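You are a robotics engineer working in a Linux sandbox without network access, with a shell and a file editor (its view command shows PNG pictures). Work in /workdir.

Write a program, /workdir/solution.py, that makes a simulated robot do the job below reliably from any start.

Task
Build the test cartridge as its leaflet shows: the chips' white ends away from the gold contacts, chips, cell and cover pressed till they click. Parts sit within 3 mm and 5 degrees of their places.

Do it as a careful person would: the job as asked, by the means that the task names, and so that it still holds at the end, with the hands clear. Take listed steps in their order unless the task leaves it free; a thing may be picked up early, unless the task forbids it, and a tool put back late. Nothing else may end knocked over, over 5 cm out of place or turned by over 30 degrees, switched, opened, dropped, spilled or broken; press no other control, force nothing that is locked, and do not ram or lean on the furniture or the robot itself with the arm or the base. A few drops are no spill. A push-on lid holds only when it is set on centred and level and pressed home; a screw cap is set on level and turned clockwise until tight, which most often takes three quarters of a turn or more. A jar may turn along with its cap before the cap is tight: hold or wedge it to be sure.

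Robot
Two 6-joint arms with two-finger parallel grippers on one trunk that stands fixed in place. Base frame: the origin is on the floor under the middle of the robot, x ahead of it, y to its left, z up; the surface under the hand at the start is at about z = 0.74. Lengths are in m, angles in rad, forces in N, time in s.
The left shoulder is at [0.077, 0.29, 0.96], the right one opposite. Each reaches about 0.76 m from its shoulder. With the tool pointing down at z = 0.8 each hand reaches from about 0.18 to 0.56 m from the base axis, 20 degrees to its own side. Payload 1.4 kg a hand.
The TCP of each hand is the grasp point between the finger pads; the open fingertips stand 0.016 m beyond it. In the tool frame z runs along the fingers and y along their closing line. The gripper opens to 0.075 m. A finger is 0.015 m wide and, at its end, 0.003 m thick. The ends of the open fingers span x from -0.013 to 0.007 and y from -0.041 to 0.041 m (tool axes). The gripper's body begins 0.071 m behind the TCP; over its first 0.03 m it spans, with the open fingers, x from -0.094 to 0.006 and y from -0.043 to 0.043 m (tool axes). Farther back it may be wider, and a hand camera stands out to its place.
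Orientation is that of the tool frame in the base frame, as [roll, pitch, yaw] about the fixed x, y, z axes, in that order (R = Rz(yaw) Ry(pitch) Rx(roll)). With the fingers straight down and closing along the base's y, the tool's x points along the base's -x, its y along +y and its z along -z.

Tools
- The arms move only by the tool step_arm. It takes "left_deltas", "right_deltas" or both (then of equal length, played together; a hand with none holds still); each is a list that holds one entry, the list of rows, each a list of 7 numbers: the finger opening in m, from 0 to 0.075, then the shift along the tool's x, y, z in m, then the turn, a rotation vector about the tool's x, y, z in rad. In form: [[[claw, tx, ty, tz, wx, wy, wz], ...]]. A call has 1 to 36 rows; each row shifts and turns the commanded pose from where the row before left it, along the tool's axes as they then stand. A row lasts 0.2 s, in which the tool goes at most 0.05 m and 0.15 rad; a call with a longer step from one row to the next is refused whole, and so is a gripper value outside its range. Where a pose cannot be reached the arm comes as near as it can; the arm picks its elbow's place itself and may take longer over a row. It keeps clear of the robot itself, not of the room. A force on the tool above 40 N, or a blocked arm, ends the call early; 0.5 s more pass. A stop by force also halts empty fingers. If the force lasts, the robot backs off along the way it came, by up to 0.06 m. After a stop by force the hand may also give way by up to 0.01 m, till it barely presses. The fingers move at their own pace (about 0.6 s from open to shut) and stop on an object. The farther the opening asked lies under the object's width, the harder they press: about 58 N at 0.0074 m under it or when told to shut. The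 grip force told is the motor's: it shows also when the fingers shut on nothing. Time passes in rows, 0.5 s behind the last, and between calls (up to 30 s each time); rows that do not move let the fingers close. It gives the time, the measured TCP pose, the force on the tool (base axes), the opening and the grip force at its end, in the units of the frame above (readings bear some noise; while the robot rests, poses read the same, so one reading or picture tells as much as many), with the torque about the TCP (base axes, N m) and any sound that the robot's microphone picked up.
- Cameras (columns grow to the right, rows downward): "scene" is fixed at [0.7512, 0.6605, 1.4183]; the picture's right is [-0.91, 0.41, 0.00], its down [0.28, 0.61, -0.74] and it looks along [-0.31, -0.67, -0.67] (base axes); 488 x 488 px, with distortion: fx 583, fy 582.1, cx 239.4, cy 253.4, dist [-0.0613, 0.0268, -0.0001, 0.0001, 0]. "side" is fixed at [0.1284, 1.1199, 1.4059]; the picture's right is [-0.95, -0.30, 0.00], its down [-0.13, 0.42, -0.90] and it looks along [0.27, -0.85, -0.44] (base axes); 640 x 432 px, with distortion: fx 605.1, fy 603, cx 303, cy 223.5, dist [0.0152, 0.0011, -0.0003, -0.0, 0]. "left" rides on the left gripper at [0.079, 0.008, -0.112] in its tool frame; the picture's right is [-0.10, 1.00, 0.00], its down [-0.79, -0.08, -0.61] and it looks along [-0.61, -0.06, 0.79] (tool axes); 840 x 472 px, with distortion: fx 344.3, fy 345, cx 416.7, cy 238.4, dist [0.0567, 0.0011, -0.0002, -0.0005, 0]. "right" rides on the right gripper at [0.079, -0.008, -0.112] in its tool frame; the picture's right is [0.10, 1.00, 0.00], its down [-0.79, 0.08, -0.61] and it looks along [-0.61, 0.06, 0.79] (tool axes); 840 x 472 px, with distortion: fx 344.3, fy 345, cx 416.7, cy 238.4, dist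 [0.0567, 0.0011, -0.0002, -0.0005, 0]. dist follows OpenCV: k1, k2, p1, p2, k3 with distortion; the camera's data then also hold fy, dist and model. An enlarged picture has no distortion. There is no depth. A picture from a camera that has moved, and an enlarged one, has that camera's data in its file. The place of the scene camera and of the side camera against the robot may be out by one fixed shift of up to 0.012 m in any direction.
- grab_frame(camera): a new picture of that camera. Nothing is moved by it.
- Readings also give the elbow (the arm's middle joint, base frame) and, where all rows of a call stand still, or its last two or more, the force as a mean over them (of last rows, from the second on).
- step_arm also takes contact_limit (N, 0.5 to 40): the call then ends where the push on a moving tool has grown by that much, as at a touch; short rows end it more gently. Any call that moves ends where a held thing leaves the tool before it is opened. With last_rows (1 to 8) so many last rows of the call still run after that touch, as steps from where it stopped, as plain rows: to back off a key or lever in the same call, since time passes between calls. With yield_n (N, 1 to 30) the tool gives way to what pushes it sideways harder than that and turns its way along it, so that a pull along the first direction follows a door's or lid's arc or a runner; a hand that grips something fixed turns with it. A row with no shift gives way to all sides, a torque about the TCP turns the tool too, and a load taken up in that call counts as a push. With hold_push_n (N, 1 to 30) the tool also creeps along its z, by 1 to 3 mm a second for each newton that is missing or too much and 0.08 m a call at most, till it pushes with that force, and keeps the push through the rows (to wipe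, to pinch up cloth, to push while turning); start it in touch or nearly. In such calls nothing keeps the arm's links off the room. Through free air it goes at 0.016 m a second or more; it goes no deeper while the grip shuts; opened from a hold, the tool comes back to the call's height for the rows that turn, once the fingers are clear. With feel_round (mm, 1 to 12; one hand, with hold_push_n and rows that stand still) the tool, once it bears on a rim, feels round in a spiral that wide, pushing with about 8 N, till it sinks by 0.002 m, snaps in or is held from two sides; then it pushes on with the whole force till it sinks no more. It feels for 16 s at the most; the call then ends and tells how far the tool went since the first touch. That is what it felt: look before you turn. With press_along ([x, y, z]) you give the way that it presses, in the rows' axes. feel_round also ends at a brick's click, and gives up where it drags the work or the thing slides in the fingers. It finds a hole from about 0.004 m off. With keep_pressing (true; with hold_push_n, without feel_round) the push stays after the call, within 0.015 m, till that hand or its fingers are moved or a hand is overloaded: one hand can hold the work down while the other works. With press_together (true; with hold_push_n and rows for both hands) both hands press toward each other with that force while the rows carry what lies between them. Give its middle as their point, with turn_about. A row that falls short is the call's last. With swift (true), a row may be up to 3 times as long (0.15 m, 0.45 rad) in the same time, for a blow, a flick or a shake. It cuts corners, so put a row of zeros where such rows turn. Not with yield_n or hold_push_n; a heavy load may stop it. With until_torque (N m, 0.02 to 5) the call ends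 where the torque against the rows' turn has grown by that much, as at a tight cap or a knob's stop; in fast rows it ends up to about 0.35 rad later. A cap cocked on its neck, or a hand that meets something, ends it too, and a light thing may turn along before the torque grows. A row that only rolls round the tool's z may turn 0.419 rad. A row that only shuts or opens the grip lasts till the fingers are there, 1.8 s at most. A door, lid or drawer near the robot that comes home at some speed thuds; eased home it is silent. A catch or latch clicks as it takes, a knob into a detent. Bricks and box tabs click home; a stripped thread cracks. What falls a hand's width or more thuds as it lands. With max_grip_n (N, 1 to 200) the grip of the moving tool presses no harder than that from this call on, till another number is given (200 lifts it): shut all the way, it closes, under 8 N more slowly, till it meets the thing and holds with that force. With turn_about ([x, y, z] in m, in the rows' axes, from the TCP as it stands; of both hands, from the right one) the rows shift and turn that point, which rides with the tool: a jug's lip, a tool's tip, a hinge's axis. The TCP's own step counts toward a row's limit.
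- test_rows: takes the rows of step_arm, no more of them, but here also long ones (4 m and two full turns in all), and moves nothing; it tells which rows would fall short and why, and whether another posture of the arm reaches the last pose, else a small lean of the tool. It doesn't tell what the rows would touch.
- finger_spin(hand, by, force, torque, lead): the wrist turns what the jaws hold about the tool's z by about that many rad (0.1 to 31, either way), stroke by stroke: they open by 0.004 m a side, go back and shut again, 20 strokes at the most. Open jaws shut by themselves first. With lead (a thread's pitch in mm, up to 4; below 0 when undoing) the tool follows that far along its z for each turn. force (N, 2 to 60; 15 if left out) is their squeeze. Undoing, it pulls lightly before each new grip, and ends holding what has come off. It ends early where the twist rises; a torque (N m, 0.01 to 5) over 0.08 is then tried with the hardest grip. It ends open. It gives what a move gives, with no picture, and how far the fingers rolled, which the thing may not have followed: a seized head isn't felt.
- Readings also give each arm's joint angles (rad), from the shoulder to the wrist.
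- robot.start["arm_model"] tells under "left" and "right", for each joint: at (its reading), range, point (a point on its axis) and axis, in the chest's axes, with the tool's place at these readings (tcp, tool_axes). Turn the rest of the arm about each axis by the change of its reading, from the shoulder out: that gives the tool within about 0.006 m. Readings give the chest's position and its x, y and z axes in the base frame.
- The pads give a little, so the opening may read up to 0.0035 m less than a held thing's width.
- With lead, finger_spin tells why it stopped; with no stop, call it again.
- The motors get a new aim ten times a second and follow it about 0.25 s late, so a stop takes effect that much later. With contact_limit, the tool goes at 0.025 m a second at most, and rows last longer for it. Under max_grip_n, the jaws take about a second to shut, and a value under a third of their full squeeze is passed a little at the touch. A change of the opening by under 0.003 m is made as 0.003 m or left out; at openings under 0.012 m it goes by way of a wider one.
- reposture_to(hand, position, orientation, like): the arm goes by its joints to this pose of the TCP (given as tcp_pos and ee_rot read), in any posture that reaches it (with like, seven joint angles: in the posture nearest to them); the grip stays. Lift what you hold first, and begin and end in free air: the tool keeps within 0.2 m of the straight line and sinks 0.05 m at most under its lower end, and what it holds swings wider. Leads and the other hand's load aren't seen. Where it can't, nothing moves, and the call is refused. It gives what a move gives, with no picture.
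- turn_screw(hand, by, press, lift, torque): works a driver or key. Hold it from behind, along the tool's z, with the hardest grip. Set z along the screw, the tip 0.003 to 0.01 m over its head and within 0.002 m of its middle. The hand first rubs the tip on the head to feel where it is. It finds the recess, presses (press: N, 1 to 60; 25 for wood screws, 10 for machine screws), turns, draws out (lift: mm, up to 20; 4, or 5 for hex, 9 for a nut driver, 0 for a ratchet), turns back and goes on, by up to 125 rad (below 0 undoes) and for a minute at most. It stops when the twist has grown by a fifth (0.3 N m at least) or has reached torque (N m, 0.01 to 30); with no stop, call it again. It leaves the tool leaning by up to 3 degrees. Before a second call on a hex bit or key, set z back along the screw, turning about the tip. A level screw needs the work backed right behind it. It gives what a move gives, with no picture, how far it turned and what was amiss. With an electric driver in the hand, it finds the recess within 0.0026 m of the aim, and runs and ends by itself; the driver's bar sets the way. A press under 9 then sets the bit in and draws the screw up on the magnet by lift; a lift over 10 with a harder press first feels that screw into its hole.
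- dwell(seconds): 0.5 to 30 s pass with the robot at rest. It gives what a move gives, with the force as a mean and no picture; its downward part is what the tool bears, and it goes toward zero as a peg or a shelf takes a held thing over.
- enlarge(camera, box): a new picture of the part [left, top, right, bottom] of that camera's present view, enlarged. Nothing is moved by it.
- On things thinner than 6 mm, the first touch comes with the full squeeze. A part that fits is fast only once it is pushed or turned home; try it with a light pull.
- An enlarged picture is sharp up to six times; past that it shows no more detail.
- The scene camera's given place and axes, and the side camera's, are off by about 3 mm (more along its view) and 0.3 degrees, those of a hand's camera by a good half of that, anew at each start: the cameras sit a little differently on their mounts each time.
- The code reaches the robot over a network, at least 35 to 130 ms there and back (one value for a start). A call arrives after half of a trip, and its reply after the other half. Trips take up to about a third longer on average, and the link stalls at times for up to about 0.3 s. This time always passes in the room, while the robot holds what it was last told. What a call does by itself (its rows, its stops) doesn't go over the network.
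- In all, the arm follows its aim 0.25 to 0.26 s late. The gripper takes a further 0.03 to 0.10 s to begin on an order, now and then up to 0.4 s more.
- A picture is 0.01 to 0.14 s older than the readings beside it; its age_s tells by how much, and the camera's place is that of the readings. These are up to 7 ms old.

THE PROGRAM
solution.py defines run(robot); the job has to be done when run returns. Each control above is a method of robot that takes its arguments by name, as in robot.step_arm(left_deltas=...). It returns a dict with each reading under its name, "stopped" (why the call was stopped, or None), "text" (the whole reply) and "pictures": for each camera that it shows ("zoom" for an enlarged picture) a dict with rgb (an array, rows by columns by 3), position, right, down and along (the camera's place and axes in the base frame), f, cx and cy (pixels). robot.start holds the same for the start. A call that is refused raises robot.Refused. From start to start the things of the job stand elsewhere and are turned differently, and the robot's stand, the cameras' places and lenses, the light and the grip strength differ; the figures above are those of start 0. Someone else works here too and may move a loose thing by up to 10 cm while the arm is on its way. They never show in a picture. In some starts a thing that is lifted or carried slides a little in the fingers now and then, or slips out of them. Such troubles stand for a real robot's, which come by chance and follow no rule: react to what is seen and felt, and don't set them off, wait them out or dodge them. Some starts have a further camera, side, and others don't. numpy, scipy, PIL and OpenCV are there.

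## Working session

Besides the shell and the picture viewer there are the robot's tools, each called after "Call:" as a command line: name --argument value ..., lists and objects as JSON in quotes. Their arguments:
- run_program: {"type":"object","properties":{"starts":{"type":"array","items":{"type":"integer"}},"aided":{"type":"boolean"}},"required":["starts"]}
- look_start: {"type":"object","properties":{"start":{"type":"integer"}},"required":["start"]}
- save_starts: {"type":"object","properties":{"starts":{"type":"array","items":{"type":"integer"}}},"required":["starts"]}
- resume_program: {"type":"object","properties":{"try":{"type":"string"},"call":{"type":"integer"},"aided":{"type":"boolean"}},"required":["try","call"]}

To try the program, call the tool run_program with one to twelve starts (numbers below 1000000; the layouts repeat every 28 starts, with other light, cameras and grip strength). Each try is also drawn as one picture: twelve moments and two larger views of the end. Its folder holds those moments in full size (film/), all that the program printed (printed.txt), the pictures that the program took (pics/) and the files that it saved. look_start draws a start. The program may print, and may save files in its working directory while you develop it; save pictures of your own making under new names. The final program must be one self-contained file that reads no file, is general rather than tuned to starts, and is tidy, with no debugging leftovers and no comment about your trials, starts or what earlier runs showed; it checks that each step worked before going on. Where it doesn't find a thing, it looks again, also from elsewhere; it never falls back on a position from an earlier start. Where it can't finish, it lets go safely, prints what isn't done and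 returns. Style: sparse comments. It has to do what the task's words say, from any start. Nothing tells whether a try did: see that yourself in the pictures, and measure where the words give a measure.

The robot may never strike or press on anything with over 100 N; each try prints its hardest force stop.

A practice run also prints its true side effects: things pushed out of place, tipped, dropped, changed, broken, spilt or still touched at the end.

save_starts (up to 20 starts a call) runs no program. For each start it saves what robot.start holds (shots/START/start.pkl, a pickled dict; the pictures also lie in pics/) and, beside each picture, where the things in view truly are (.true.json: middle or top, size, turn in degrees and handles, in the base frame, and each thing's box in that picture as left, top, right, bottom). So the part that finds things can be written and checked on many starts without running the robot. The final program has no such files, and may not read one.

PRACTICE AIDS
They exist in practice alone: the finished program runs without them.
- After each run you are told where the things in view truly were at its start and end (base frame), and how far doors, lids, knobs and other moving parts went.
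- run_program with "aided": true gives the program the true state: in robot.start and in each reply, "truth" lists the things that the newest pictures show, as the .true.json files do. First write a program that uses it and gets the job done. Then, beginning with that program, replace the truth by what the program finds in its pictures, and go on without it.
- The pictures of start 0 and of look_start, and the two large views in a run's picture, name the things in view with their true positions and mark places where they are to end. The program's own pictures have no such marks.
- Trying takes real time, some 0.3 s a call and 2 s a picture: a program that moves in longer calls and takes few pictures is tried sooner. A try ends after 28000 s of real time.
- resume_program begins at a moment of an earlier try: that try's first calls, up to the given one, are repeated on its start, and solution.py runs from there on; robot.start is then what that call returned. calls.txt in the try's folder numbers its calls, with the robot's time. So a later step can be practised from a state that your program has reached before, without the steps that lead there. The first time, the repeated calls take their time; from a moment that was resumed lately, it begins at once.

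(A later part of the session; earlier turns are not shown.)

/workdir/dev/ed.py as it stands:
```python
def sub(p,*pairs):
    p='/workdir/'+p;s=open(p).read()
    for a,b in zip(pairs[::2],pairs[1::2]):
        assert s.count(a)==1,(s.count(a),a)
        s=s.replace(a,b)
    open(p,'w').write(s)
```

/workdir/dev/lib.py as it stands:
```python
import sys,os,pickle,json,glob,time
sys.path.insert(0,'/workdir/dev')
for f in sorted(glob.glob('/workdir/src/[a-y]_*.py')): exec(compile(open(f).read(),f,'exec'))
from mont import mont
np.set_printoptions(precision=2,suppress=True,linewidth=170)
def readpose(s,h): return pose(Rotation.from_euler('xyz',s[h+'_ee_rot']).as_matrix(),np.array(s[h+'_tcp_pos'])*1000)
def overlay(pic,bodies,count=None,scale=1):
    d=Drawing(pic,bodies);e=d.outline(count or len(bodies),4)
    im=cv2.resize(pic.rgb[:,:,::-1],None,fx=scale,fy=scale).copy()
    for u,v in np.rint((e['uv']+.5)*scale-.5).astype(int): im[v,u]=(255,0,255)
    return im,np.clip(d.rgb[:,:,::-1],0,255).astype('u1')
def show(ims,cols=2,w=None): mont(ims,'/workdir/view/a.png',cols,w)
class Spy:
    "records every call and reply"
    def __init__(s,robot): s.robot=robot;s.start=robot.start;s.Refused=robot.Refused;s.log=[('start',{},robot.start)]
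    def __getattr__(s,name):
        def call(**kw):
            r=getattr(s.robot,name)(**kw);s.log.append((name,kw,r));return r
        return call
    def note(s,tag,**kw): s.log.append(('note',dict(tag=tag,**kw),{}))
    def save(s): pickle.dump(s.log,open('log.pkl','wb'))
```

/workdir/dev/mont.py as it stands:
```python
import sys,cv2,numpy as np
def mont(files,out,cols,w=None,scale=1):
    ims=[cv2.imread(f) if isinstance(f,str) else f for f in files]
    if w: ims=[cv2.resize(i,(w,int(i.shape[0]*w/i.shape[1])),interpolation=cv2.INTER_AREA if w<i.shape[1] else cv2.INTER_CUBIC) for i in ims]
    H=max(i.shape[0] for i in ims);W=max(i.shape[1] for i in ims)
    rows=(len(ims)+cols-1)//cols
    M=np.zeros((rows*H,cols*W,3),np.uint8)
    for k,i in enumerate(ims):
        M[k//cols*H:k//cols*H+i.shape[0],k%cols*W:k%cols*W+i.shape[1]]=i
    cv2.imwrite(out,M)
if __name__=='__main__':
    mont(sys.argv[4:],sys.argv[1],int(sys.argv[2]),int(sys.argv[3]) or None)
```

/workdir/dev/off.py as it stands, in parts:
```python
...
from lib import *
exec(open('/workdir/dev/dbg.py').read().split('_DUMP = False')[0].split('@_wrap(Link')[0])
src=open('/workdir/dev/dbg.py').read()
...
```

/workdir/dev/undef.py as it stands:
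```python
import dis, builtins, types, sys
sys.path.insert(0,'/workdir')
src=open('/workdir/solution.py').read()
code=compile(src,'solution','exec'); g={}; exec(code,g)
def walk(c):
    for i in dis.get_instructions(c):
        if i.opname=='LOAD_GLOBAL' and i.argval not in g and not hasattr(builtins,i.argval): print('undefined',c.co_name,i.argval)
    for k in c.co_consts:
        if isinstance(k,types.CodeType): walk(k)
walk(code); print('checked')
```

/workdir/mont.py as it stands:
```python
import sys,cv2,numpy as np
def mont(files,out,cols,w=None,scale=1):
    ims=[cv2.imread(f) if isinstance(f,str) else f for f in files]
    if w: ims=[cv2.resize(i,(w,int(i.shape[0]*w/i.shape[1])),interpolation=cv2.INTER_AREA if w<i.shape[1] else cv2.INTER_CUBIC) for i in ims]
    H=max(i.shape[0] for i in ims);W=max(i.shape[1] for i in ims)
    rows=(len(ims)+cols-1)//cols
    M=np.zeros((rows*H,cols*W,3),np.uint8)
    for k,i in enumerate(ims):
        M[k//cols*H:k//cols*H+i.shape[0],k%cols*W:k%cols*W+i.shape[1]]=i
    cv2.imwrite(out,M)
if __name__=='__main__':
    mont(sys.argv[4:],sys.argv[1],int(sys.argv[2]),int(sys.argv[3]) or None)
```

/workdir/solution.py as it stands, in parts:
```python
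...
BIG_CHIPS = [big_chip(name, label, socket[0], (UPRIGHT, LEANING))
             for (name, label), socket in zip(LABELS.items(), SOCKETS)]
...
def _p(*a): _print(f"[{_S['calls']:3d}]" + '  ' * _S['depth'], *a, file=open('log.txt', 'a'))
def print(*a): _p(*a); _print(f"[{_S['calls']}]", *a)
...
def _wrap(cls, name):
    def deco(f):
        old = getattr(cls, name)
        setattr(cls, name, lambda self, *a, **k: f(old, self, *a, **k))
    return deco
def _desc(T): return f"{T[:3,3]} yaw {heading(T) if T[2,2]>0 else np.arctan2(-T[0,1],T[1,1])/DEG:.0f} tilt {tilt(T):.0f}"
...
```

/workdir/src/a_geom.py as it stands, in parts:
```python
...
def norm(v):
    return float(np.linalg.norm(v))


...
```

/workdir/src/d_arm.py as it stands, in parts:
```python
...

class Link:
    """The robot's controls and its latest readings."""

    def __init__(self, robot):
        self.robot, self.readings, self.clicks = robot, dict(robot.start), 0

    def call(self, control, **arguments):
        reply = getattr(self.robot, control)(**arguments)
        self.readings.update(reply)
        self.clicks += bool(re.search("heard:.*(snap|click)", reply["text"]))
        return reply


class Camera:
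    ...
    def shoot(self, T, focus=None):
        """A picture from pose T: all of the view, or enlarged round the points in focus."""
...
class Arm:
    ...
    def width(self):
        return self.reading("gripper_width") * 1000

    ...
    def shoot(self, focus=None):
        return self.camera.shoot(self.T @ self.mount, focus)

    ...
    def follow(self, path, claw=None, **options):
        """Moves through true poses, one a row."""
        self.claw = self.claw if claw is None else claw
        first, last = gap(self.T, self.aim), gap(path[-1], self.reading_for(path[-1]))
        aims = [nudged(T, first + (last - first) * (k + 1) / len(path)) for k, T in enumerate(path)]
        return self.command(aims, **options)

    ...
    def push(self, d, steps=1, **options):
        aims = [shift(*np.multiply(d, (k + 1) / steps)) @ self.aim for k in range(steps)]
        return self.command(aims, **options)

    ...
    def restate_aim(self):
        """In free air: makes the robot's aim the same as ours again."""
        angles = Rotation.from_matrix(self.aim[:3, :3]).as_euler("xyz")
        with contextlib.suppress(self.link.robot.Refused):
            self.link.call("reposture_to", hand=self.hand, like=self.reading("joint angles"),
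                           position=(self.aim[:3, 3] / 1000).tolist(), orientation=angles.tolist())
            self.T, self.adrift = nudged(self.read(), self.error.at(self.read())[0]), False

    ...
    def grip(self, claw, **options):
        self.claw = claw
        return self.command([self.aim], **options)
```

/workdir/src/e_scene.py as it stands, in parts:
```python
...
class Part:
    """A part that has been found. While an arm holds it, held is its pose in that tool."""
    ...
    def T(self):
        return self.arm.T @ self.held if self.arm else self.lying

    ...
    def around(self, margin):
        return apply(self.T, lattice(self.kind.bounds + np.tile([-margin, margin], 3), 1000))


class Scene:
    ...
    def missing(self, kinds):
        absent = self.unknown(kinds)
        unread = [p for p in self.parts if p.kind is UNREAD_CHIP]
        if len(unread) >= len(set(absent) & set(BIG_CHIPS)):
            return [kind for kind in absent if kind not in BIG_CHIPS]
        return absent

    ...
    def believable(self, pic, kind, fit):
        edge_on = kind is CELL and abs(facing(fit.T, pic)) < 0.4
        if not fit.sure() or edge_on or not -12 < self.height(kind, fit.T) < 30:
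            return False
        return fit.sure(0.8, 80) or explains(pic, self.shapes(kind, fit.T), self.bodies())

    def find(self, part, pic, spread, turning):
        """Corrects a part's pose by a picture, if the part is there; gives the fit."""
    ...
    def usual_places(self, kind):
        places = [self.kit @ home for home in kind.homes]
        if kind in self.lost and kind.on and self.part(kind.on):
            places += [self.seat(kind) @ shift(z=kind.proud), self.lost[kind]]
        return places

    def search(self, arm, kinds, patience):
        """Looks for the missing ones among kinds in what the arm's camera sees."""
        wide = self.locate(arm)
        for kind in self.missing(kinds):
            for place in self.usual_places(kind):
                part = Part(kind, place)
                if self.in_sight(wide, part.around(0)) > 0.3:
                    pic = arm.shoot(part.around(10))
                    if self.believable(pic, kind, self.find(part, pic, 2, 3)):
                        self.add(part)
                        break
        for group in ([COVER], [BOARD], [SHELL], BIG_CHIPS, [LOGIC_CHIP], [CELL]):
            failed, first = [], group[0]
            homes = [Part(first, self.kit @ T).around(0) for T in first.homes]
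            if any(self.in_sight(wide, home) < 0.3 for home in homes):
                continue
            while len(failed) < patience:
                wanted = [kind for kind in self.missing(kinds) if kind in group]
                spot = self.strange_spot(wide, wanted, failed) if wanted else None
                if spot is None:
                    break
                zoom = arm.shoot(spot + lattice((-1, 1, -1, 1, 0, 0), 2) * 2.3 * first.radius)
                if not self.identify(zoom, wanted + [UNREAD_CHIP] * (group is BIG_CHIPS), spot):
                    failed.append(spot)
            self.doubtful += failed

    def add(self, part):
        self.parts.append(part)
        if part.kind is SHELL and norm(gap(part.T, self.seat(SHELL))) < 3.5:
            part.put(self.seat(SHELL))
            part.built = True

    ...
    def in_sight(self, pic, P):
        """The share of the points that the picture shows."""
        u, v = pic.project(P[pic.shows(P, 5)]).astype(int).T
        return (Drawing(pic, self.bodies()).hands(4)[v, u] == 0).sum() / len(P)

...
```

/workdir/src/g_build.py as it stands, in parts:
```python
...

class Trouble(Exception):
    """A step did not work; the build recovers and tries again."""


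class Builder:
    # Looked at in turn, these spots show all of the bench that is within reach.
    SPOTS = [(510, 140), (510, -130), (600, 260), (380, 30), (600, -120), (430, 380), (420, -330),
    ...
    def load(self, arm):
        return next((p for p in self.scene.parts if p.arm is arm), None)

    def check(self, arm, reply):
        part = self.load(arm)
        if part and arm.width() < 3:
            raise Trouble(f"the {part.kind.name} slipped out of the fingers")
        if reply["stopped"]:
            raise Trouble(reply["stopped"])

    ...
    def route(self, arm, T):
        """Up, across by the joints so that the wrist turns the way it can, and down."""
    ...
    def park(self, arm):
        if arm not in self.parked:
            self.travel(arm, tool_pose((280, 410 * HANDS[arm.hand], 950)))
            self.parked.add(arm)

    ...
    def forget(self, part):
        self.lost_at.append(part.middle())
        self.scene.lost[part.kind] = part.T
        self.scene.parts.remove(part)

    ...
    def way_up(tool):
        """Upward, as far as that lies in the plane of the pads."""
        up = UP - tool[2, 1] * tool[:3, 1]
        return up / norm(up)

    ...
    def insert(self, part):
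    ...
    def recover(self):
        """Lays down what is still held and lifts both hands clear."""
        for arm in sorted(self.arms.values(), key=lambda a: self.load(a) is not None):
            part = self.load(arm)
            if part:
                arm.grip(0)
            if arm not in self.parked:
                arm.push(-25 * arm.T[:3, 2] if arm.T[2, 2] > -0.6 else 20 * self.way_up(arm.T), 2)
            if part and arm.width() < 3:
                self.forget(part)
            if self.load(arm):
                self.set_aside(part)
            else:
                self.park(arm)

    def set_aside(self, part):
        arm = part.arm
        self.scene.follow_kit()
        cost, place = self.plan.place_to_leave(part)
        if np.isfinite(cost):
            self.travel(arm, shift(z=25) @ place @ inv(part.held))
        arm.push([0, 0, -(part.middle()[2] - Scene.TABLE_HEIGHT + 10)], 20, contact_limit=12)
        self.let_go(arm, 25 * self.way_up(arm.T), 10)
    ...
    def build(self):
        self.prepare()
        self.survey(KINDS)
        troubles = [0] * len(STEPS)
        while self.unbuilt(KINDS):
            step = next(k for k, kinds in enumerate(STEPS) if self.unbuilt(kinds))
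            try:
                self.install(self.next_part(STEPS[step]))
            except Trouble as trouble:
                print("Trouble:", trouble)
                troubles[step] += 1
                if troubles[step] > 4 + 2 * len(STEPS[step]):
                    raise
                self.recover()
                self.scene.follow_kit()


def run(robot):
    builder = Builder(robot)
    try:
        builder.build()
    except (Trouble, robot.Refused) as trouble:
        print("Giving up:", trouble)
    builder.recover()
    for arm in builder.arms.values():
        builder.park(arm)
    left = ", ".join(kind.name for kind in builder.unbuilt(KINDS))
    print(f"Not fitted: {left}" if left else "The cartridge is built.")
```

```bash
cd /workdir; python - <<'EOF'
import sys; sys.path.insert(0,'/workdir/dev')
from ed import sub
sub('src/g_build.py',
'''class Trouble(Exception):
    """A step did not work; the build recovers and tries again."""


''','',
'''        for arm in sorted(self.arms.values(), key=lambda a: self.load(a) is not None):
            part = self.load(arm)
            if part:
                arm.grip(0)
            if arm not in self.parked:
                arm.push(-25 * arm.T[:3, 2] if arm.T[2, 2] > -0.6 else 20 * self.way_up(arm.T), 2)
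            if part and arm.width() < 3:
                self.forget(part)
            if self.load(arm):
                self.set_aside(part)
            else:
                self.park(arm)
''','''        for arm in sorted(self.arms.values(), key=lambda a: self.load(a) is not None):
            for _ in range(3):
                try:
                    self.withdraw(arm)
                    break
                except Trouble as trouble:
                    print("Trouble:", trouble)

    def withdraw(self, arm):
        part = self.load(arm)
        if part:
            arm.grip(0)
        if arm not in self.parked:
            arm.push(-25 * arm.T[:3, 2] if arm.T[2, 2] > -0.6 else 20 * self.way_up(arm.T), 2)
        if part and arm.width() < 3:
            self.forget(part)
        elif part:
            self.set_aside(part)
        self.park(arm)
''',
'''    except (Trouble, robot.Refused) as trouble:
''','''    except Trouble as trouble:
''',
'''    for arm in builder.arms.values():
        builder.park(arm)
''','')
sub('src/d_arm.py',
'''class Link:
''','''class Trouble(Exception):
    """A step did not work; the build recovers and tries again."""


class Link:
''',
'''        reply = getattr(self.robot, control)(**arguments)
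''','''        try:
            reply = getattr(self.robot, control)(**arguments)
        except self.robot.Refused as refusal:
            raise Trouble(refusal) from refusal
''',
'contextlib.suppress(self.link.robot.Refused)','contextlib.suppress(Trouble)')
sub('src/e_scene.py',
'''        for kind in self.missing(kinds):
            for place in self.usual_places(kind):
                part = Part(kind, place)
                if self.in_sight(wide, part.around(0)) > 0.3:
                    pic = arm.shoot(part.around(10))
                    if self.believable(pic, kind, self.find(part, pic, 2, 3)):
                        self.add(part)
                        break
''','''        for kind in kinds:
            for place in self.usual_places(kind):
                part = Part(kind, place)
                if kind in self.missing(kinds) and self.in_sight(wide, part.around(0)) > 0.3:
                    pic = arm.shoot(part.around(10))
                    if self.believable(pic, kind, self.find(part, pic, 2, 3)):
                        self.add(part)
''')
EOF
./build.sh final; python dev/undef.py; python dev/lint.py; awk 'length>100' solution.py
cat > dev/t_drop2.py <<'EOF'

# a trouble while a part is held, so that it is set aside; for some, a drop on the way there
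_ASIDE = dict(todo=None)
@_wrap(Builder, 'insert')
def _(old, self, part):
    if _ASIDE['todo'] is None:
        _ASIDE['rng'] = np.random.default_rng(int(self.link.robot.start['pictures']['scene']['rgb'].sum()))
        _ASIDE['todo'] = {'board', 'big', 'logic chip', 'coin cell', 'cover'}
    tag = 'big' if part.kind in BIG_CHIPS else part.kind.name
    if tag in _ASIDE['todo']:
        _ASIDE['todo'].discard(tag); _ASIDE['drop'] = _ASIDE['rng'].random() < .3
        raise Trouble('forced')
    return old(self, part)
@_wrap(Builder, 'travel')
def _(old, self, arm, T, claw=None):
    part = self.load(arm)
    if part and _ASIDE.get('drop') and sys._getframe(2).f_code.co_name == 'set_aside':
        _ASIDE['drop'] = False; path = self.route(arm, T); k = max(1, int(len(path) * _ASIDE['rng'].uniform(.3, 1.0)))
        self.parked.discard(arm); arm.follow(path[:k]); _p('DROP', part.kind.name, _desc(part.T))
        arm.grip(arm.width() + 8); arm.grip(0); self.check(arm, dict(stopped=None))
    return old(self, arm, T, claw)
EOF
(echo "import sys"; cat dev/t_drop2.py) > /tmp/tail.py; ./build.sh /tmp/tail.py
```

```text
2268 solution.py
checked
unused run
2454 solution.py
```

Call:
run_program --starts '[132,133,134,135,136,137,138,139]'

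```text
start 132: the program ran to its end; ended at 209 s after 129 calls; force stops 0; side effects: none; picture: runs/061_start132/film.png
truly, at the start (base frame, m): cartridge board middle [0.573, 0.105, 0.767], turned -90.0 degrees; program chip middle [0.444, 0.041, 0.756], turned -164.0 degrees; picture chip middle [0.535, 0.011, 0.756], turned 106.0 degrees; memory chip middle [0.436, 0.143, 0.756], turned -34.0 degrees; logic chip middle [0.48, -0.205, 0.763], turned -90.0 degrees; coin cell middle [0.48, -0.275, 0.763], turned -90.0 degrees; cartridge cover middle [0.563, -0.223, 0.761], turned -74.0 degrees
truly, at the end (base frame, m): cartridge board middle [0.345, 0.094, 0.744], turned -105.0 degrees; program chip middle [0.444, 0.041, 0.756], turned -164.0 degrees; picture chip middle [0.535, 0.011, 0.756], turned 106.0 degrees; memory chip middle [0.436, 0.143, 0.756], turned -34.0 degrees; logic chip middle [0.48, -0.205, 0.763], turned -90.0 degrees; coin cell middle [0.48, -0.275, 0.763], turned -90.0 degrees; cartridge cover middle [0.563, -0.223, 0.761], turned -74.0 degrees
[49] Trouble: the board is not where it was
[62] Trouble: the board is not where it was
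[75] Trouble: the board is not where it was
[88] Trouble: the board is not where it was
[101] Trouble: the board is not where it was
[114] Trouble: the board is not where it was
[127] Trouble: the board is not where it was
[127] Giving up: the board is not where it was
[129] Not fitted: board, program chip, picture chip, memory chip, logic chip, coin cell, cover

start 133: the program ran to its end; ended at 581 s after 446 calls; force stops 0; side effects: none; picture: runs/061_start133/film.png
truly, at the start (base frame, m): cartridge board middle [0.523, 0.205, 0.767], turned -90.0 degrees; program chip middle [0.345, 0.176, 0.745], turned 153.0 degrees; picture chip middle [0.45, 0.18, 0.756], turned -80.0 degrees; memory chip middle [0.394, 0.076, 0.756], turned 103.0 degrees; logic chip middle [0.43, -0.105, 0.763], turned -90.0 degrees; coin cell middle [0.43, -0.175, 0.763], turned -90.0 degrees; cartridge cover middle [0.523, -0.165, 0.761], turned -90.0 degrees; cartridge bottom shell middle [0.46, 0.02, 0.757], turned -90.0 degrees; cartridge kit board middle [0.475, 0.02, 0.751], turned -90.0 degrees; cartridge leaflet middle [0.71, -0.037, 0.873], turned -96.0 degrees
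truly, at the end (base frame, m): cartridge board middle [0.46, 0.02, 0.762], turned -90.0 degrees; program chip middle [0.464, 0.065, 0.765], turned -90.0 degrees; picture chip middle [0.464, 0.042, 0.765], turned -90.0 degrees; memory chip middle [0.464, 0.019, 0.765], turned -90.0 degrees; logic chip middle [0.464, 0.001, 0.765], turned -90.0 degrees; coin cell middle [0.466, -0.022, 0.765], turned -90.0 degrees; cartridge cover middle [0.46, 0.02, 0.764], turned -90.0 degrees
[36] Trouble: forced
[42] Trouble: the board slipped out of the fingers
[86] Trouble: forced
[271] Trouble: forced
[324] Trouble: forced
[387] Trouble: forced
[393] Trouble: the cover slipped out of the fingers
[446] The cartridge is built.

start 134: the program ran to its end; ended at 826 s after 571 calls; force stops 0; side effects: none; picture: runs/061_start134/film.png
truly, at the start (base frame, m): cartridge board middle [0.573, 0.255, 0.767], turned -90.0 degrees; program chip middle [0.529, 0.379, 0.745], turned -86.0 degrees; picture chip middle [0.438, 0.075, 0.756], turned -73.0 degrees; memory chip middle [0.652, 0.279, 0.745], turned 131.0 degrees; logic chip middle [0.48, -0.055, 0.763], turned -90.0 degrees; coin cell middle [0.48, -0.125, 0.763], turned -90.0 degrees; cartridge cover middle [0.593, -0.127, 0.761], turned -113.0 degrees
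truly, at the end (base frame, m): cartridge board middle [0.51, 0.07, 0.762], turned -90.0 degrees; program chip middle [0.515, 0.115, 0.766], turned -90.0 degrees; picture chip middle [0.514, 0.092, 0.765], turned -89.0 degrees; memory chip middle [0.514, 0.069, 0.765], turned -90.0 degrees; logic chip middle [0.515, 0.051, 0.766], turned -89.0 degrees; coin cell middle [0.517, 0.028, 0.765], turned -180.0 degrees; cartridge cover middle [0.51, 0.07, 0.764], turned -90.0 degrees; cartridge bottom shell middle [0.51, 0.07, 0.757], turned -90.0 degrees
[49] Trouble: forced
[98] Trouble: forced
[104] Trouble: the picture chip slipped out of the fingers
[355] Trouble: forced
[418] Trouble: forced
[424] Trouble: the coin cell slipped out of the fingers
[526] Trouble: forced
[571] The cartridge is built.

start 135: the program ran to its end; ended at 706 s after 502 calls; force stops 0; side effects: none; picture: runs/061_start135/film.png
truly, at the start (base frame, m): cartridge board middle [0.573, 0.105, 0.767], turned -90.0 degrees; program chip middle [0.398, -0.076, 0.745], turned -161.0 degrees; picture chip middle [0.427, 0.08, 0.756], turned 105.0 degrees; memory chip middle [0.44, -0.165, 0.756], turned 121.0 degrees; logic chip middle [0.48, -0.205, 0.763], turned -90.0 degrees; coin cell middle [0.48, -0.275, 0.763], turned -90.0 degrees; cartridge cover middle [0.578, -0.291, 0.761], turned 93.0 degrees; cartridge bottom shell middle [0.51, -0.08, 0.757], turned -90.0 degrees; cartridge kit board middle [0.525, -0.08, 0.751], turned -90.0 degrees
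truly, at the end (base frame, m): cartridge board middle [0.51, -0.08, 0.762], turned -90.0 degrees; program chip middle [0.515, -0.035, 0.765], turned -90.0 degrees; picture chip middle [0.515, -0.058, 0.766], turned -90.0 degrees; memory chip middle [0.515, -0.081, 0.765], turned -90.0 degrees; logic chip middle [0.514, -0.1, 0.766], turned -90.0 degrees; coin cell middle [0.516, -0.122, 0.765], turned -90.0 degrees; cartridge cover middle [0.51, -0.08, 0.764], turned -90.0 degrees
[56] Trouble: forced
[111] Trouble: forced
[288] Trouble: forced
[294] Trouble: the logic chip slipped out of the fingers
[398] Trouble: forced
[457] Trouble: forced
[502] The cartridge is built.

start 136: the program ran to its end; ended at 549 s after 444 calls; force stops 0; side effects: none; picture: runs/061_start136/film.png
truly, at the start (base frame, m): cartridge board middle [0.573, 0.105, 0.767], turned -90.0 degrees; program chip middle [0.44, -0.058, 0.756], turned -61.0 degrees; picture chip middle [0.396, 0.152, 0.745], turned -150.0 degrees; memory chip middle [0.417, -0.116, 0.752], turned -81.0 degrees; logic chip middle [0.48, -0.205, 0.763], turned -90.0 degrees; coin cell middle [0.48, -0.275, 0.763], turned -90.0 degrees; cartridge cover middle [0.6, -0.176, 0.761], turned -97.0 degrees; cartridge bottom shell middle [0.51, -0.08, 0.757], turned -90.0 degrees; cartridge kit board middle [0.525, -0.08, 0.751], turned -90.0 degrees
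truly, at the end (base frame, m): cartridge board middle [0.51, -0.08, 0.762], turned -90.0 degrees; program chip middle [0.515, -0.035, 0.765], turned -90.0 degrees; picture chip middle [0.514, -0.058, 0.765], turned -90.0 degrees; memory chip middle [0.514, -0.081, 0.765], turned -90.0 degrees; logic chip middle [0.515, -0.1, 0.765], turned -90.0 degrees; coin cell middle [0.516, -0.122, 0.765], turned -90.0 degrees; cartridge cover middle [0.51, -0.08, 0.764], turned -90.0 degrees; cartridge bottom shell middle [0.51, -0.08, 0.757], turned -90.0 degrees
[57] Trouble: forced
[112] Trouble: forced
[276] Trouble: forced
[327] Trouble: forced
[380] Trouble: forced
[444] The cartridge is built.

start 137: the program ran to its end; ended at 529 s after 431 calls; force stops 0; side effects: none; picture: runs/061_start137/film.png
truly, at the start (base frame, m): cartridge board middle [0.573, 0.205, 0.767], turned -90.0 degrees; program chip middle [0.437, 0.223, 0.756], turned 115.0 degrees; picture chip middle [0.5, 0.296, 0.756], turned -136.0 degrees; memory chip middle [0.437, 0.008, 0.756], turned 153.0 degrees; logic chip middle [0.48, -0.105, 0.763], turned -90.0 degrees; coin cell middle [0.48, -0.175, 0.763], turned -90.0 degrees; cartridge cover middle [0.581, -0.107, 0.761], turned 169.0 degrees
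truly, at the end (base frame, m): cartridge board middle [0.511, 0.019, 0.762], turned -90.0 degrees; program chip middle [0.515, 0.064, 0.765], turned -90.0 degrees; picture chip middle [0.515, 0.041, 0.765], turned -90.0 degrees; memory chip middle [0.515, 0.018, 0.765], turned -90.0 degrees; logic chip middle [0.515, 0.0, 0.765], turned -90.0 degrees; coin cell middle [0.517, -0.023, 0.765], turned -90.0 degrees; cartridge cover middle [0.511, 0.02, 0.764], turned -90.0 degrees
[31] Trouble: forced
[37] Trouble: the board slipped out of the fingers
[87] Trouble: forced
[233] Trouble: forced
[297] Trouble: forced
[360] Trouble: forced
[431] The cartridge is built.

start 138: the program ran to its end; ended at 630 s after 484 calls; force stops 0; side effects: none; picture: runs/061_start138/film.png
truly, at the start (base frame, m): cartridge board middle [0.523, 0.205, 0.767], turned -90.0 degrees; program chip middle [0.386, 0.09, 0.756], turned -151.0 degrees; picture chip middle [0.609, 0.282, 0.745], turned 46.0 degrees; memory chip middle [0.465, 0.115, 0.756], turned 77.0 degrees; logic chip middle [0.43, -0.105, 0.763], turned -90.0 degrees; coin cell middle [0.43, -0.175, 0.763], turned -90.0 degrees; cartridge cover middle [0.525, -0.109, 0.761], turned -21.0 degrees; cartridge bottom shell middle [0.46, 0.02, 0.757], turned -90.0 degrees; cartridge kit board middle [0.475, 0.02, 0.751], turned -90.0 degrees; cartridge leaflet middle [0.712, 0.017, 0.873], turned -90.0 degrees
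truly, at the end (base frame, m): cartridge board middle [0.461, 0.021, 0.762], turned -90.0 degrees; program chip middle [0.465, 0.065, 0.765], turned -90.0 degrees; picture chip middle [0.464, 0.042, 0.766], turned -90.0 degrees; memory chip middle [0.464, 0.019, 0.766], turned -90.0 degrees; logic chip middle [0.464, 0.001, 0.765], turned -90.0 degrees; coin cell middle [0.466, -0.022, 0.765], turned -91.0 degrees; cartridge cover middle [0.46, 0.02, 0.764], turned -90.0 degrees
[45] Trouble: forced
[51] Trouble: the board slipped out of the fingers
[99] Trouble: forced
[286] Trouble: forced
[349] Trouble: forced
[442] Trouble: forced
[484] The cartridge is built.

start 139: the program ran to its end; ended at 629 s after 464 calls; force stops 0; side effects: none; picture: runs/061_start139/film.png
truly, at the start (base frame, m): cartridge board middle [0.573, 0.205, 0.767], turned -90.0 degrees; program chip middle [0.42, 0.068, 0.754], turned -118.0 degrees; picture chip middle [0.439, -0.058, 0.756], turned 140.0 degrees; memory chip middle [0.45, 0.15, 0.756], turned -170.0 degrees; logic chip middle [0.48, -0.105, 0.763], turned -90.0 degrees; coin cell middle [0.48, -0.175, 0.763], turned -90.0 degrees; cartridge cover middle [0.587, -0.181, 0.761], turned 96.0 degrees; cartridge bottom shell middle [0.51, 0.02, 0.757], turned -90.0 degrees; cartridge kit board middle [0.525, 0.02, 0.751], turned -90.0 degrees; cartridge leaflet middle [0.745, -0.059, 0.873], turned -91.0 degrees
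truly, at the end (base frame, m): cartridge board middle [0.511, 0.019, 0.762], turned -90.0 degrees; program chip middle [0.514, 0.064, 0.765], turned -90.0 degrees; picture chip middle [0.515, 0.041, 0.765], turned -90.0 degrees; memory chip middle [0.515, 0.018, 0.765], turned -90.0 degrees; logic chip middle [0.515, 0.0, 0.766], turned -90.0 degrees; coin cell middle [0.517, -0.023, 0.765], turned -90.0 degrees; cartridge cover middle [0.51, 0.02, 0.764], turned -90.0 degrees
[31] Trouble: forced
[81] Trouble: forced
[240] Trouble: forced
[246] Trouble: the logic chip slipped out of the fingers
[326] Trouble: forced
[415] Trouble: forced
[421] Trouble: the cover slipped out of the fingers
[464] The cartridge is built.
```

```bash
cd /workdir; cut -c1-200 runs/061_start132/log.txt | head -75; ls runs/061_start132/*.jpg | xargs -n1 basename | tr '\n' ' '
```

```text
[  2] mount left [ 2.7 -0.9 -1.4]
[  4] mount right [-1.8  1.8  1.8]
[  5] kit [533.2 -80.5 751. ] yaw -0 tilt 0 -0.2
[  6] search left [ 316.1  139.9 1005.2] yaw -0 tilt 160
[  7] look left wide [ 8.2 -2.   0.7  1.8 -1.6 -2.6] 0.86 494
[ 10] FOUND bottom shell [518.2 -80.5 751. ] yaw -0 tilt 0
[ 11] FOUND board [582.7 104.2 763.1] yaw -0 tilt 0
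[ 12] FOUND logic chip [ 488.7 -205.1  758.1] yaw -0 tilt 0
[ 13] FOUND coin cell [ 488.4 -275.2  761.5] yaw -0 tilt 1
[ 14] FOUND cover [ 569.7 -222.1  752.7] yaw 15 tilt 0
[ 14] identify cover [ 577.1 -223.7  751. ] True (2.6s)
[ 15] FOUND program chip [453.   40.9 751.5] yaw -74 tilt 1
[ 15] identify program chip [456.8  42.5 751. ] True (1.8s)
[ 16] identify picture chip [ 592.7 -261.5  751. ] False (5.8s)
[ 17] FOUND memory chip [445.1 142.7 751.7] yaw 55 tilt 1
[ 17] identify picture chip [444.9 141.9 751. ] True (3.0s)
[ 18] FOUND picture chip [543.2  10.9 751.9] yaw -164 tilt 1
[ 18] identify picture chip [546.2  10.8 751. ] True (1.3s)
[ 18] PICK board [582.7 104.2 763.1] yaw -0 tilt 0 t=11 real=48
[ 20]   look left wide [-2.5 -2.6 -3.   0.2 -1.   0.4] 0.88 275
[ 23]   close left w 38.0 [585.7 105.8 782.5] yaw 90 tilt 145
[ 27]   home 2 [0.3 2.7 1.9] [-0.1  0.1  0.3 -0.1  0.   0.1] look 0.89
[ 30]   gripped 37.4 [ 0.7  0.1 -0.2 -0.3 -0.1  0.2]
[ 32] LAY_DOWN board [582.  101.5 777.6] yaw -1 tilt 0 t=40 real=78
[ 41] PICK board [353.9  94.1 740.7] yaw -15 tilt 0 t=50 real=99
[ 44]   look right wide [11.3 30.9 -9.6 -4.9  3.7 -4.8] 0.79 343
[ 47]   find board False [-11.4  11.3  -2.3  -1.4   1.3   0.4] 0.28 322
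[ 49]   find board False [-11.4  11.7  -2.7  -1.5   1.5   0.4] 0.28 288
[ 49] Trouble: the board is not where it was
[ 49] RECOVER t=64 real=119
[ 52] kit [533.5 -80.4 751. ] yaw -0 tilt 0 -0.1
[ 53] search left [306.1  93.7 904.5] yaw -0 tilt 175
[ 55] find board False [ 0.2 -1.8 -2.4 -0.4  0.8 -0.6] 0.07 101
[ 56] FOUND board [354.3  93.7 739.8] yaw -15 tilt 0
[ 56] PICK board [354.3  93.7 739.8] yaw -15 tilt 0 t=76 real=135
[ 60]   find board False [-0.3  7.3  0.6 -0.8  0.4 -0.5] 0.11 206
[ 62]   find board False [-6.1 34.2 -1.2 -0.8  0.6 -0.1] 0.31 276
[ 62] Trouble: the board is not where it was
[ 62] RECOVER t=86 real=154
[ 65] kit [533.9 -80.5 751. ] yaw -0 tilt 0 -0.2
[ 66] search left [306.6  93.8 904.2] yaw -0 tilt 175
[ 68] find board False [ 1.9 -2.5 -4.1 -0.2  1.  -0.7] 0.08 108
[ 69] FOUND board [354.3  93.5 739.9] yaw -15 tilt 0
[ 69] PICK board [354.3  93.5 739.9] yaw -15 tilt 0 t=99 real=173
[ 73]   find board False [-12.4  11.   -0.2  -0.2   0.8   0.1] 0.23 360
[ 75]   find board False [-11.6  14.3  21.6   0.1   0.5  -0. ] 0.21 254
[ 75] Trouble: the board is not where it was
[ 75] RECOVER t=109 real=190
[ 78] kit [533.9 -80.8 751. ] yaw -0 tilt 0 -0.2
[ 79] search left [307.3  93.6 904.9] yaw -0 tilt 175
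[ 81] find board False [-3.7 -0.7 -0.8  0.2 -0.7  0.2] 0.10 164
[ 82] FOUND board [354.3  93.6 739.8] yaw -15 tilt 0
[ 82] PICK board [354.3  93.6 739.8] yaw -15 tilt 0 t=121 real=205
[ 86]   find board False [-12.4  11.   -0.1  -0.2   0.7   0. ] 0.22 353
[ 88]   find board False [-10.4  18.6  -0.1  -0.1  -0.2  -0.1] 0.22 234
[ 88] Trouble: the board is not where it was
[ 88] RECOVER t=132 real=222
[ 91] kit [533.8 -80.6 751. ] yaw -0 tilt 0 -0.2
[ 92] search left [307.1  92.7 904.2] yaw -0 tilt 175
[ 94] find board False [-0.5 -2.8 -4.4 -0.5  0.8 -0.5] 0.12 203
[ 95] FOUND board [354.3  93.7 739.8] yaw -15 tilt 0
[ 95] PICK board [354.3  93.7 739.8] yaw -15 tilt 0 t=144 real=236
[ 99]   find board False [-3.   7.8  0.7 -0.8  0.4 -0.6] 0.13 229
[101]   find board False [-6.2 13.2 17.4  1.1 -0.   0.8] 0.20 221
[101] Trouble: the board is not where it was
[101] RECOVER t=155 real=249
[104] kit [533.7 -80.6 751. ] yaw -0 tilt 0 -0.2
[105] search left [307.6  94.2 904.6] yaw -0 tilt 175
[107] find board False [ 0.1 -0.9 -1.4  0.1 -0.9 -0. ] 0.12 240
[108] FOUND board [354.4  93.7 739.9] yaw -15 tilt 0
[108] PICK board [354.4  93.7 739.9] yaw -15 tilt 0 t=167 real=264
[112]   find board False [ 1.6  6.5  0.7 -0.7  0.2 -0.8] 0.11 191
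[114]   find board False [-12.9  10.4  21.8   0.1   0.   -0.2] 0.21 220
[114] Trouble: the board is not where it was
[114] RECOVER t=178 real=279
o007_1.jpg o014_2.jpg o015_3.jpg o016_4.jpg o017_5.jpg o018_6.jpg o018_7.jpg o020_8.jpg o027_9.jpg o030_0.jpg o044_1.jpg o047_2.jpg o049_3.jpg o055_4.jpg o056_5.jpg o060_6.jpg o062_7.jpg o068_8.jpg o069_9.jpg o073_0.jpg o075_1.jpg o081_2.jpg o082_3.jpg o086_4.jpg o088_5.jpg o094_6.jpg o095_7.jpg o099_8.jpg o101_9.jpg o107_0.jpg o108_1.jpg o112_2.jpg o114_3.jpg o120_4.jpg o121_5.jpg o125_6.jpg o127_7.jpg 
```

```bash
cd /workdir; rm -f view/a.png; R=runs/061_start132; python mont.py view/a.png 2 800 $R/o044_1.jpg $R/o047_2.jpg $R/o049_3.jpg $R/o056_5.jpg $R/o060_6.jpg $R/o062_7.jpg
```

```text
(no output)
```

View /workdir/view/a.png

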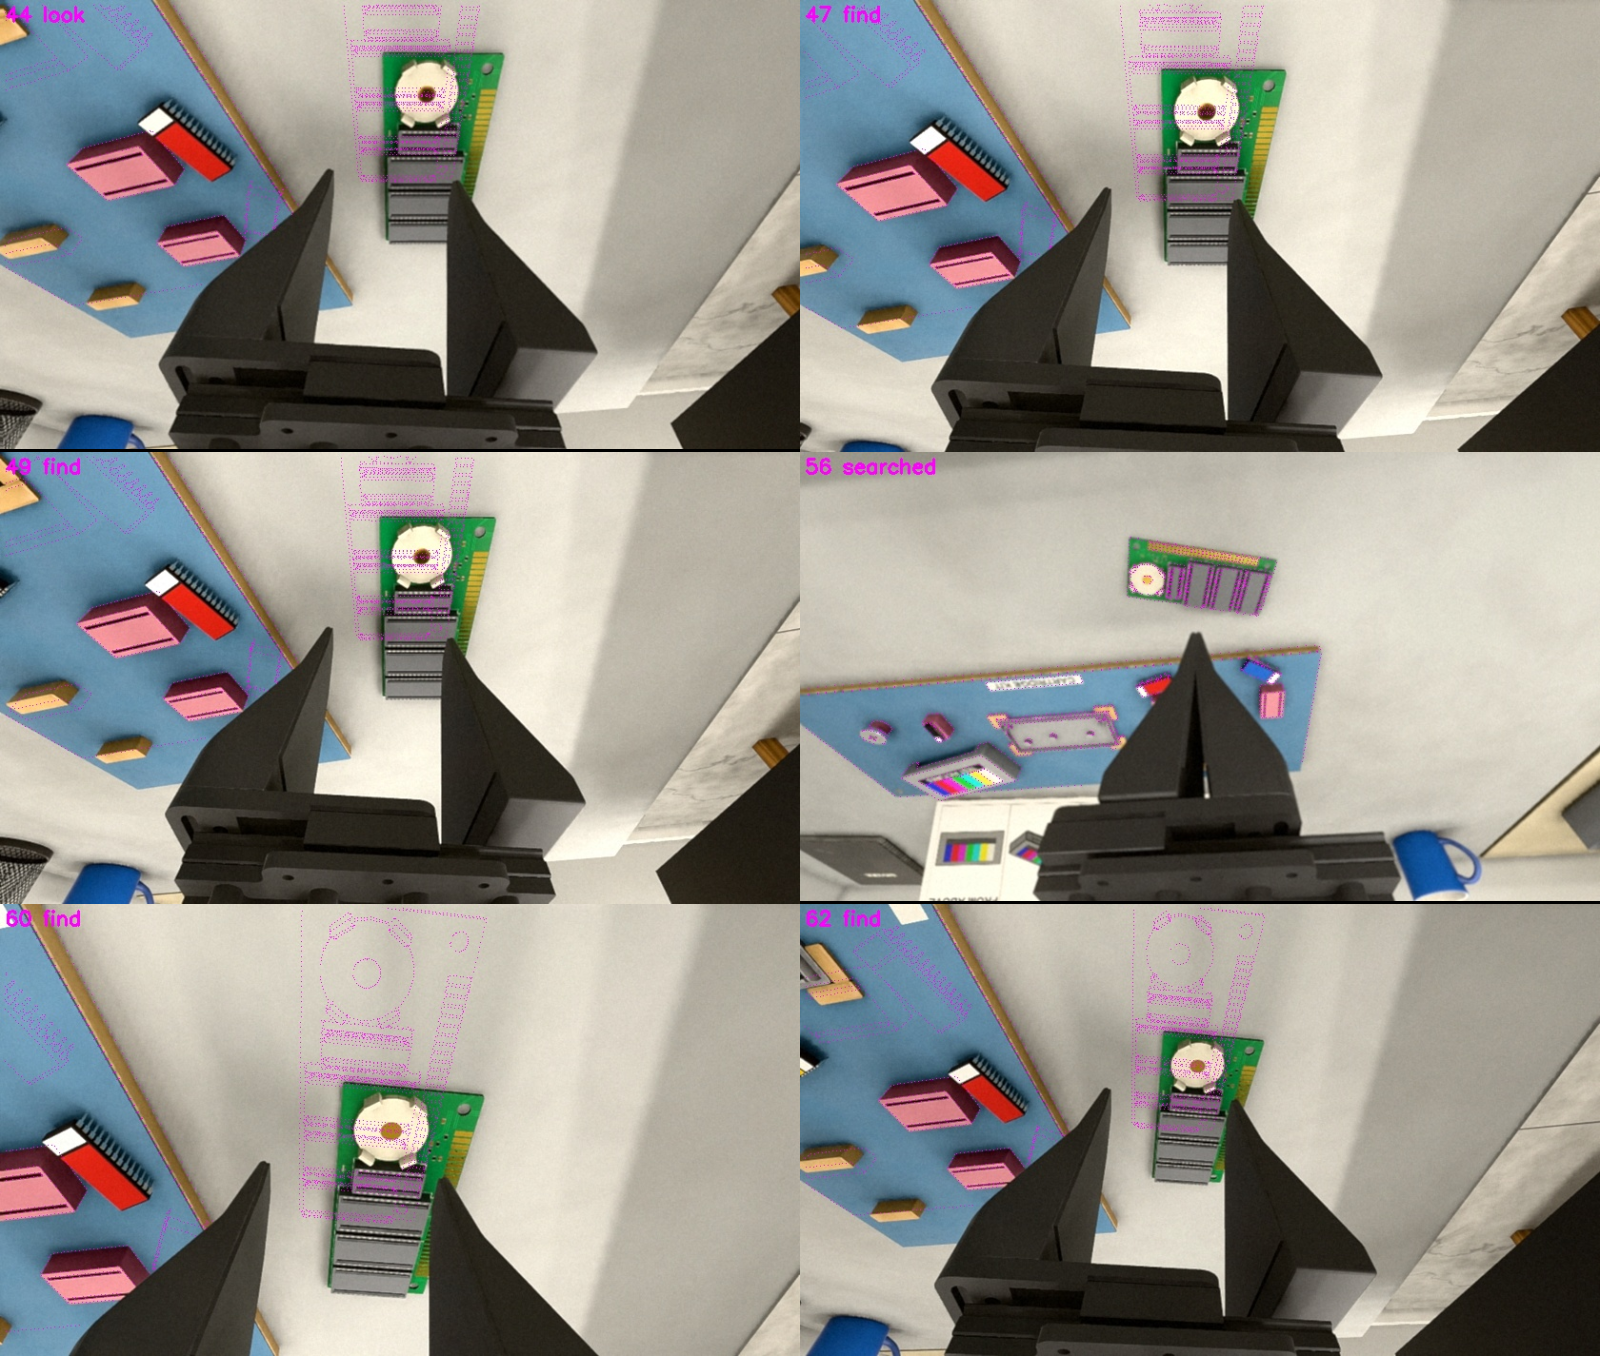

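```bash
cd /workdir; cat dev/off.py; ls runs/061_start132/pics | sed -n 20,40p | tr '\n' ' '; cat runs/061_start132/pics/044*.json | head -40 | tr -d '\n ' | cut -c1-700; echo; ls -d runs/*/ | wc -l; for r in 043 047 048 049 050 054 055 060 061; do echo $r $(ls runs/${r}_*/d*_find.pkl 2>/dev/null | wc -l) $(ls runs/${r}_*/pics/*.png 2>/dev/null | wc -l); done; df -h /workdir | tail -1; grep -h "look .* wide" runs/0{43,47,48,49,50,60}_*/log.txt | python -c "
import sys,re,numpy as np
v=[]
for l in sys.stdin:
    m=re.search(r'look (again )?(\w+) wide \[(.*?)\] ([\d.]+) (\d+)',l)
    d=np.array(m[3].split(),float); v.append((np.linalg.norm(d[:3]),m[2],d,m[4],m[5]))
v.sort(key=lambda x:-x[0])
print(len(v)); [print('%.0f'%x[0],*x[1:]) for x in v[:14]]"
```

```text
"offline: a Builder restored from a saved state"
from lib import *
exec(open('/workdir/dev/dbg.py').read().split('_DUMP = False')[0].split('@_wrap(Link')[0])
src=open('/workdir/dev/dbg.py').read()
exec(src[src.index('_KINDS ='):src.index('def _trace')])
def desc(G):
    lean=np.arcsin(np.clip(G[2,0],-1,1))/DEG
    return 'yaw%4d lean%4d'%(np.arctan2(-G[0,1],G[1,1])/DEG,-lean)
def restore(folder,call): return _restore(None,folder,call)
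np.set_printoptions(precision=2,suppress=True,linewidth=170)
def load(path):
    d=pickle.load(open(path,'rb'));p=Picture.__new__(Picture);p.__dict__.update(d['pic']);d['pic']=p
    if p.rgb.ndim<3: p.rgb=cv2.imdecode(p.rgb,1)[:,:,::-1].copy()
    return d
def scene_of(d):
    st=d['state'];S=Scene.__new__(Scene);S.kit=st['kit'];S.fastened=[_KINDS[n] for n in st.get('fastened',[])];S.doubtful=[];S.lost={};S.parts=[];S.arms={}
    for h,(T,w) in st['arms'].items():
        a=Arm.__new__(Arm);a.hand=h;a.T=T;a.width=lambda w=w:w;S.arms[h]=a
    for n,T,b,h in st['parts']:
        p=Part(_KINDS[n],T);p.built=b;p.put(T,h and S.arms[h]);S.parts.append(p)
    part=min([p for p in S.parts if p.kind.name==d['name']] or [Part(_KINDS[d['name']],d['T'])],key=lambda p:norm(gap(p.T,d['T']))) if 'name' in d else None
    return S,part
def others_of(st,but=None):
    B=[(KIT,st['kit'])]+[(_KINDS[n].shape,T) for n,T,b,h in st['parts'] if n!=but]
    for T,w in st['arms'].values(): B+=finger_bodies(T,w)+[(PALM,T)]
    return B
def refit(d,shape=None,T=None,spread=2,turning=4):
    k=_KINDS[d['name']];m=shift(*k.middle);T=d['T'] if T is None else T
    f=fit_pose([d['pic']],[(shape or k.shape,inv(m))],T@m,variance(spread,spread,turning,turning),others_of(d['state'],d['name']),[r for r in (12,6,3) if r<=2.5*spread]+[1.5,.8,.5]);f.T=f.T@inv(m);return f
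__all__=[k for k in list(globals()) if not k.startswith('__')]
011_zoom.png 012_zoom.json 012_zoom.png 013_zoom.json 013_zoom.png 014_zoom.json 014_zoom.png 015_zoom.json 015_zoom.png 016_zoom.json 016_zoom.png 017_zoom.json 017_zoom.png 018_zoom.json 018_zoom.png 020_zoom.json 020_zoom.png 023_left.json 023_left.png 025_left.json 025_left.png 
175
043 1299 2003
047 1229 1834
048 1274 1924
049 1229 1824
050 1203 1779
054 1786 2890
055 1770 2917
060 1302 1940
061 1017 1555
/dev/vda        252G   22G   60G  27% /
493
27 right [ 19.7 -17.6  -2.7  -3.    0.6   3.7] 0.87 2197
26 right [ -6.9 -22.8 -10.6  -4.9   4.   -4.5] 0.92 335
25 right [ -1.1 -22.9 -11.1  -5.1   4.   -4.5] 0.89 361
24 left [-11.2  19.5  -8.5   2.3   5.6   1.7] 0.80 500
23 left [ 3.3 21.5 -8.6  3.4  4.6 -0.9] 0.84 493
23 right [-20.4 -10.8   2.7   0.1  -2.3   0.7] 0.92 283
22 left [20.6 -4.9 -6.6  2.2  3.1 -0.5] 0.80 515
21 left [ 1.3 19.3 -8.9  3.3  4.6 -0.7] 0.79 485
21 right [ -7.5 -17.7  -9.   -0.9   3.2  -4.3] 0.79 620
21 left [-18.2 -10.8  -0.9  -2.7   0.2   2.1] 0.82 520
21 right [ 13.1 -16.4  -0.9   0.5   2.   -0.2] 0.87 55
20 right [ 10.3 -16.8  -2.2  -0.5   1.3   0.5] 0.92 72
19 left [  9.8 -15.8   2.1  -1.8  -2.2  -0.6] 0.84 543
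19 right [17.  -3.5 -6.9 -1.7  2.9  0.4] 0.96 484cat: 'runs/061_start132/pics/044*.json': No such file or directory
```

```bash
cd /workdir; cat dev/lib.py | head -40; R=runs/061_start132; ls $R/pics | grep -v json | sed -n 14,45p | tr '\n' ' '; sed -n 40,50p $R/calls.txt | cut -c1-150; f=$(ls $R/pics/*right.json | sed -n 2p); echo $f; cat $f | tr -d '\n ' | cut -c1-900
```

```text
import sys,os,pickle,json,glob,time
sys.path.insert(0,'/workdir/dev')
for f in sorted(glob.glob('/workdir/src/[a-y]_*.py')): exec(compile(open(f).read(),f,'exec'))
from mont import mont
np.set_printoptions(precision=2,suppress=True,linewidth=170)
def readpose(s,h): return pose(Rotation.from_euler('xyz',s[h+'_ee_rot']).as_matrix(),np.array(s[h+'_tcp_pos'])*1000)
def overlay(pic,bodies,count=None,scale=1):
    d=Drawing(pic,bodies);e=d.outline(count or len(bodies),4)
    im=cv2.resize(pic.rgb[:,:,::-1],None,fx=scale,fy=scale).copy()
    for u,v in np.rint((e['uv']+.5)*scale-.5).astype(int): im[v,u]=(255,0,255)
    return im,np.clip(d.rgb[:,:,::-1],0,255).astype('u1')
def show(ims,cols=2,w=None): mont(ims,'/workdir/view/a.png',cols,w)
class Spy:
    "records every call and reply"
    def __init__(s,robot): s.robot=robot;s.start=robot.start;s.Refused=robot.Refused;s.log=[('start',{},robot.start)]
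    def __getattr__(s,name):
        def call(**kw):
            r=getattr(s.robot,name)(**kw);s.log.append((name,kw,r));return r
        return call
    def note(s,tag,**kw): s.log.append(('note',dict(tag=tag,**kw),{}))
    def save(s): pickle.dump(s.log,open('log.pkl','wb'))
015_zoom.png 016_zoom.png 017_zoom.png 018_zoom.png 020_zoom.png 023_left.png 025_left.png 026_zoom.png 028_zoom.png 031_zoom.png 033_zoom.png 036_zoom.png 039_left.png 040_zoom.png 042_left.png 047_zoom.png 051_right.png 054_right.png 055_zoom.png 056_right.png 057_zoom.png 061_scene.png 063_left.png 064_zoom.png 065_zoom.png 070_right.png 071_zoom.png 072_right.png 073_zoom.png 077_scene.png 079_left.png 080_zoom.png 40 50.3 s step_arm
41 50.3 s enlarge
42 56.9 s step_arm
43 61.6 s step_arm
44 61.7 s grab_frame
45 63.5 s dwell
46 63.5 s grab_frame
47 63.8 s enlarge
48 64.6 s grab_frame
49 64.9 s enlarge
50 66.7 s step_arm
runs/061_start132/pics/051_right.json
{"position":[0.3372,-0.0138,0.8918],"right":[-0.9859,0.1634,-0.0348],"down":[0.0713,0.5997,0.7969],"along":[0.151,0.7834,-0.603],"f":344.3,"cx":416.7,"cy":238.4,"fy":345.0,"dist":[0.0567,0.0011,-0.0002,-0.0005,0],"model":"radial","age_s":0.02}
```

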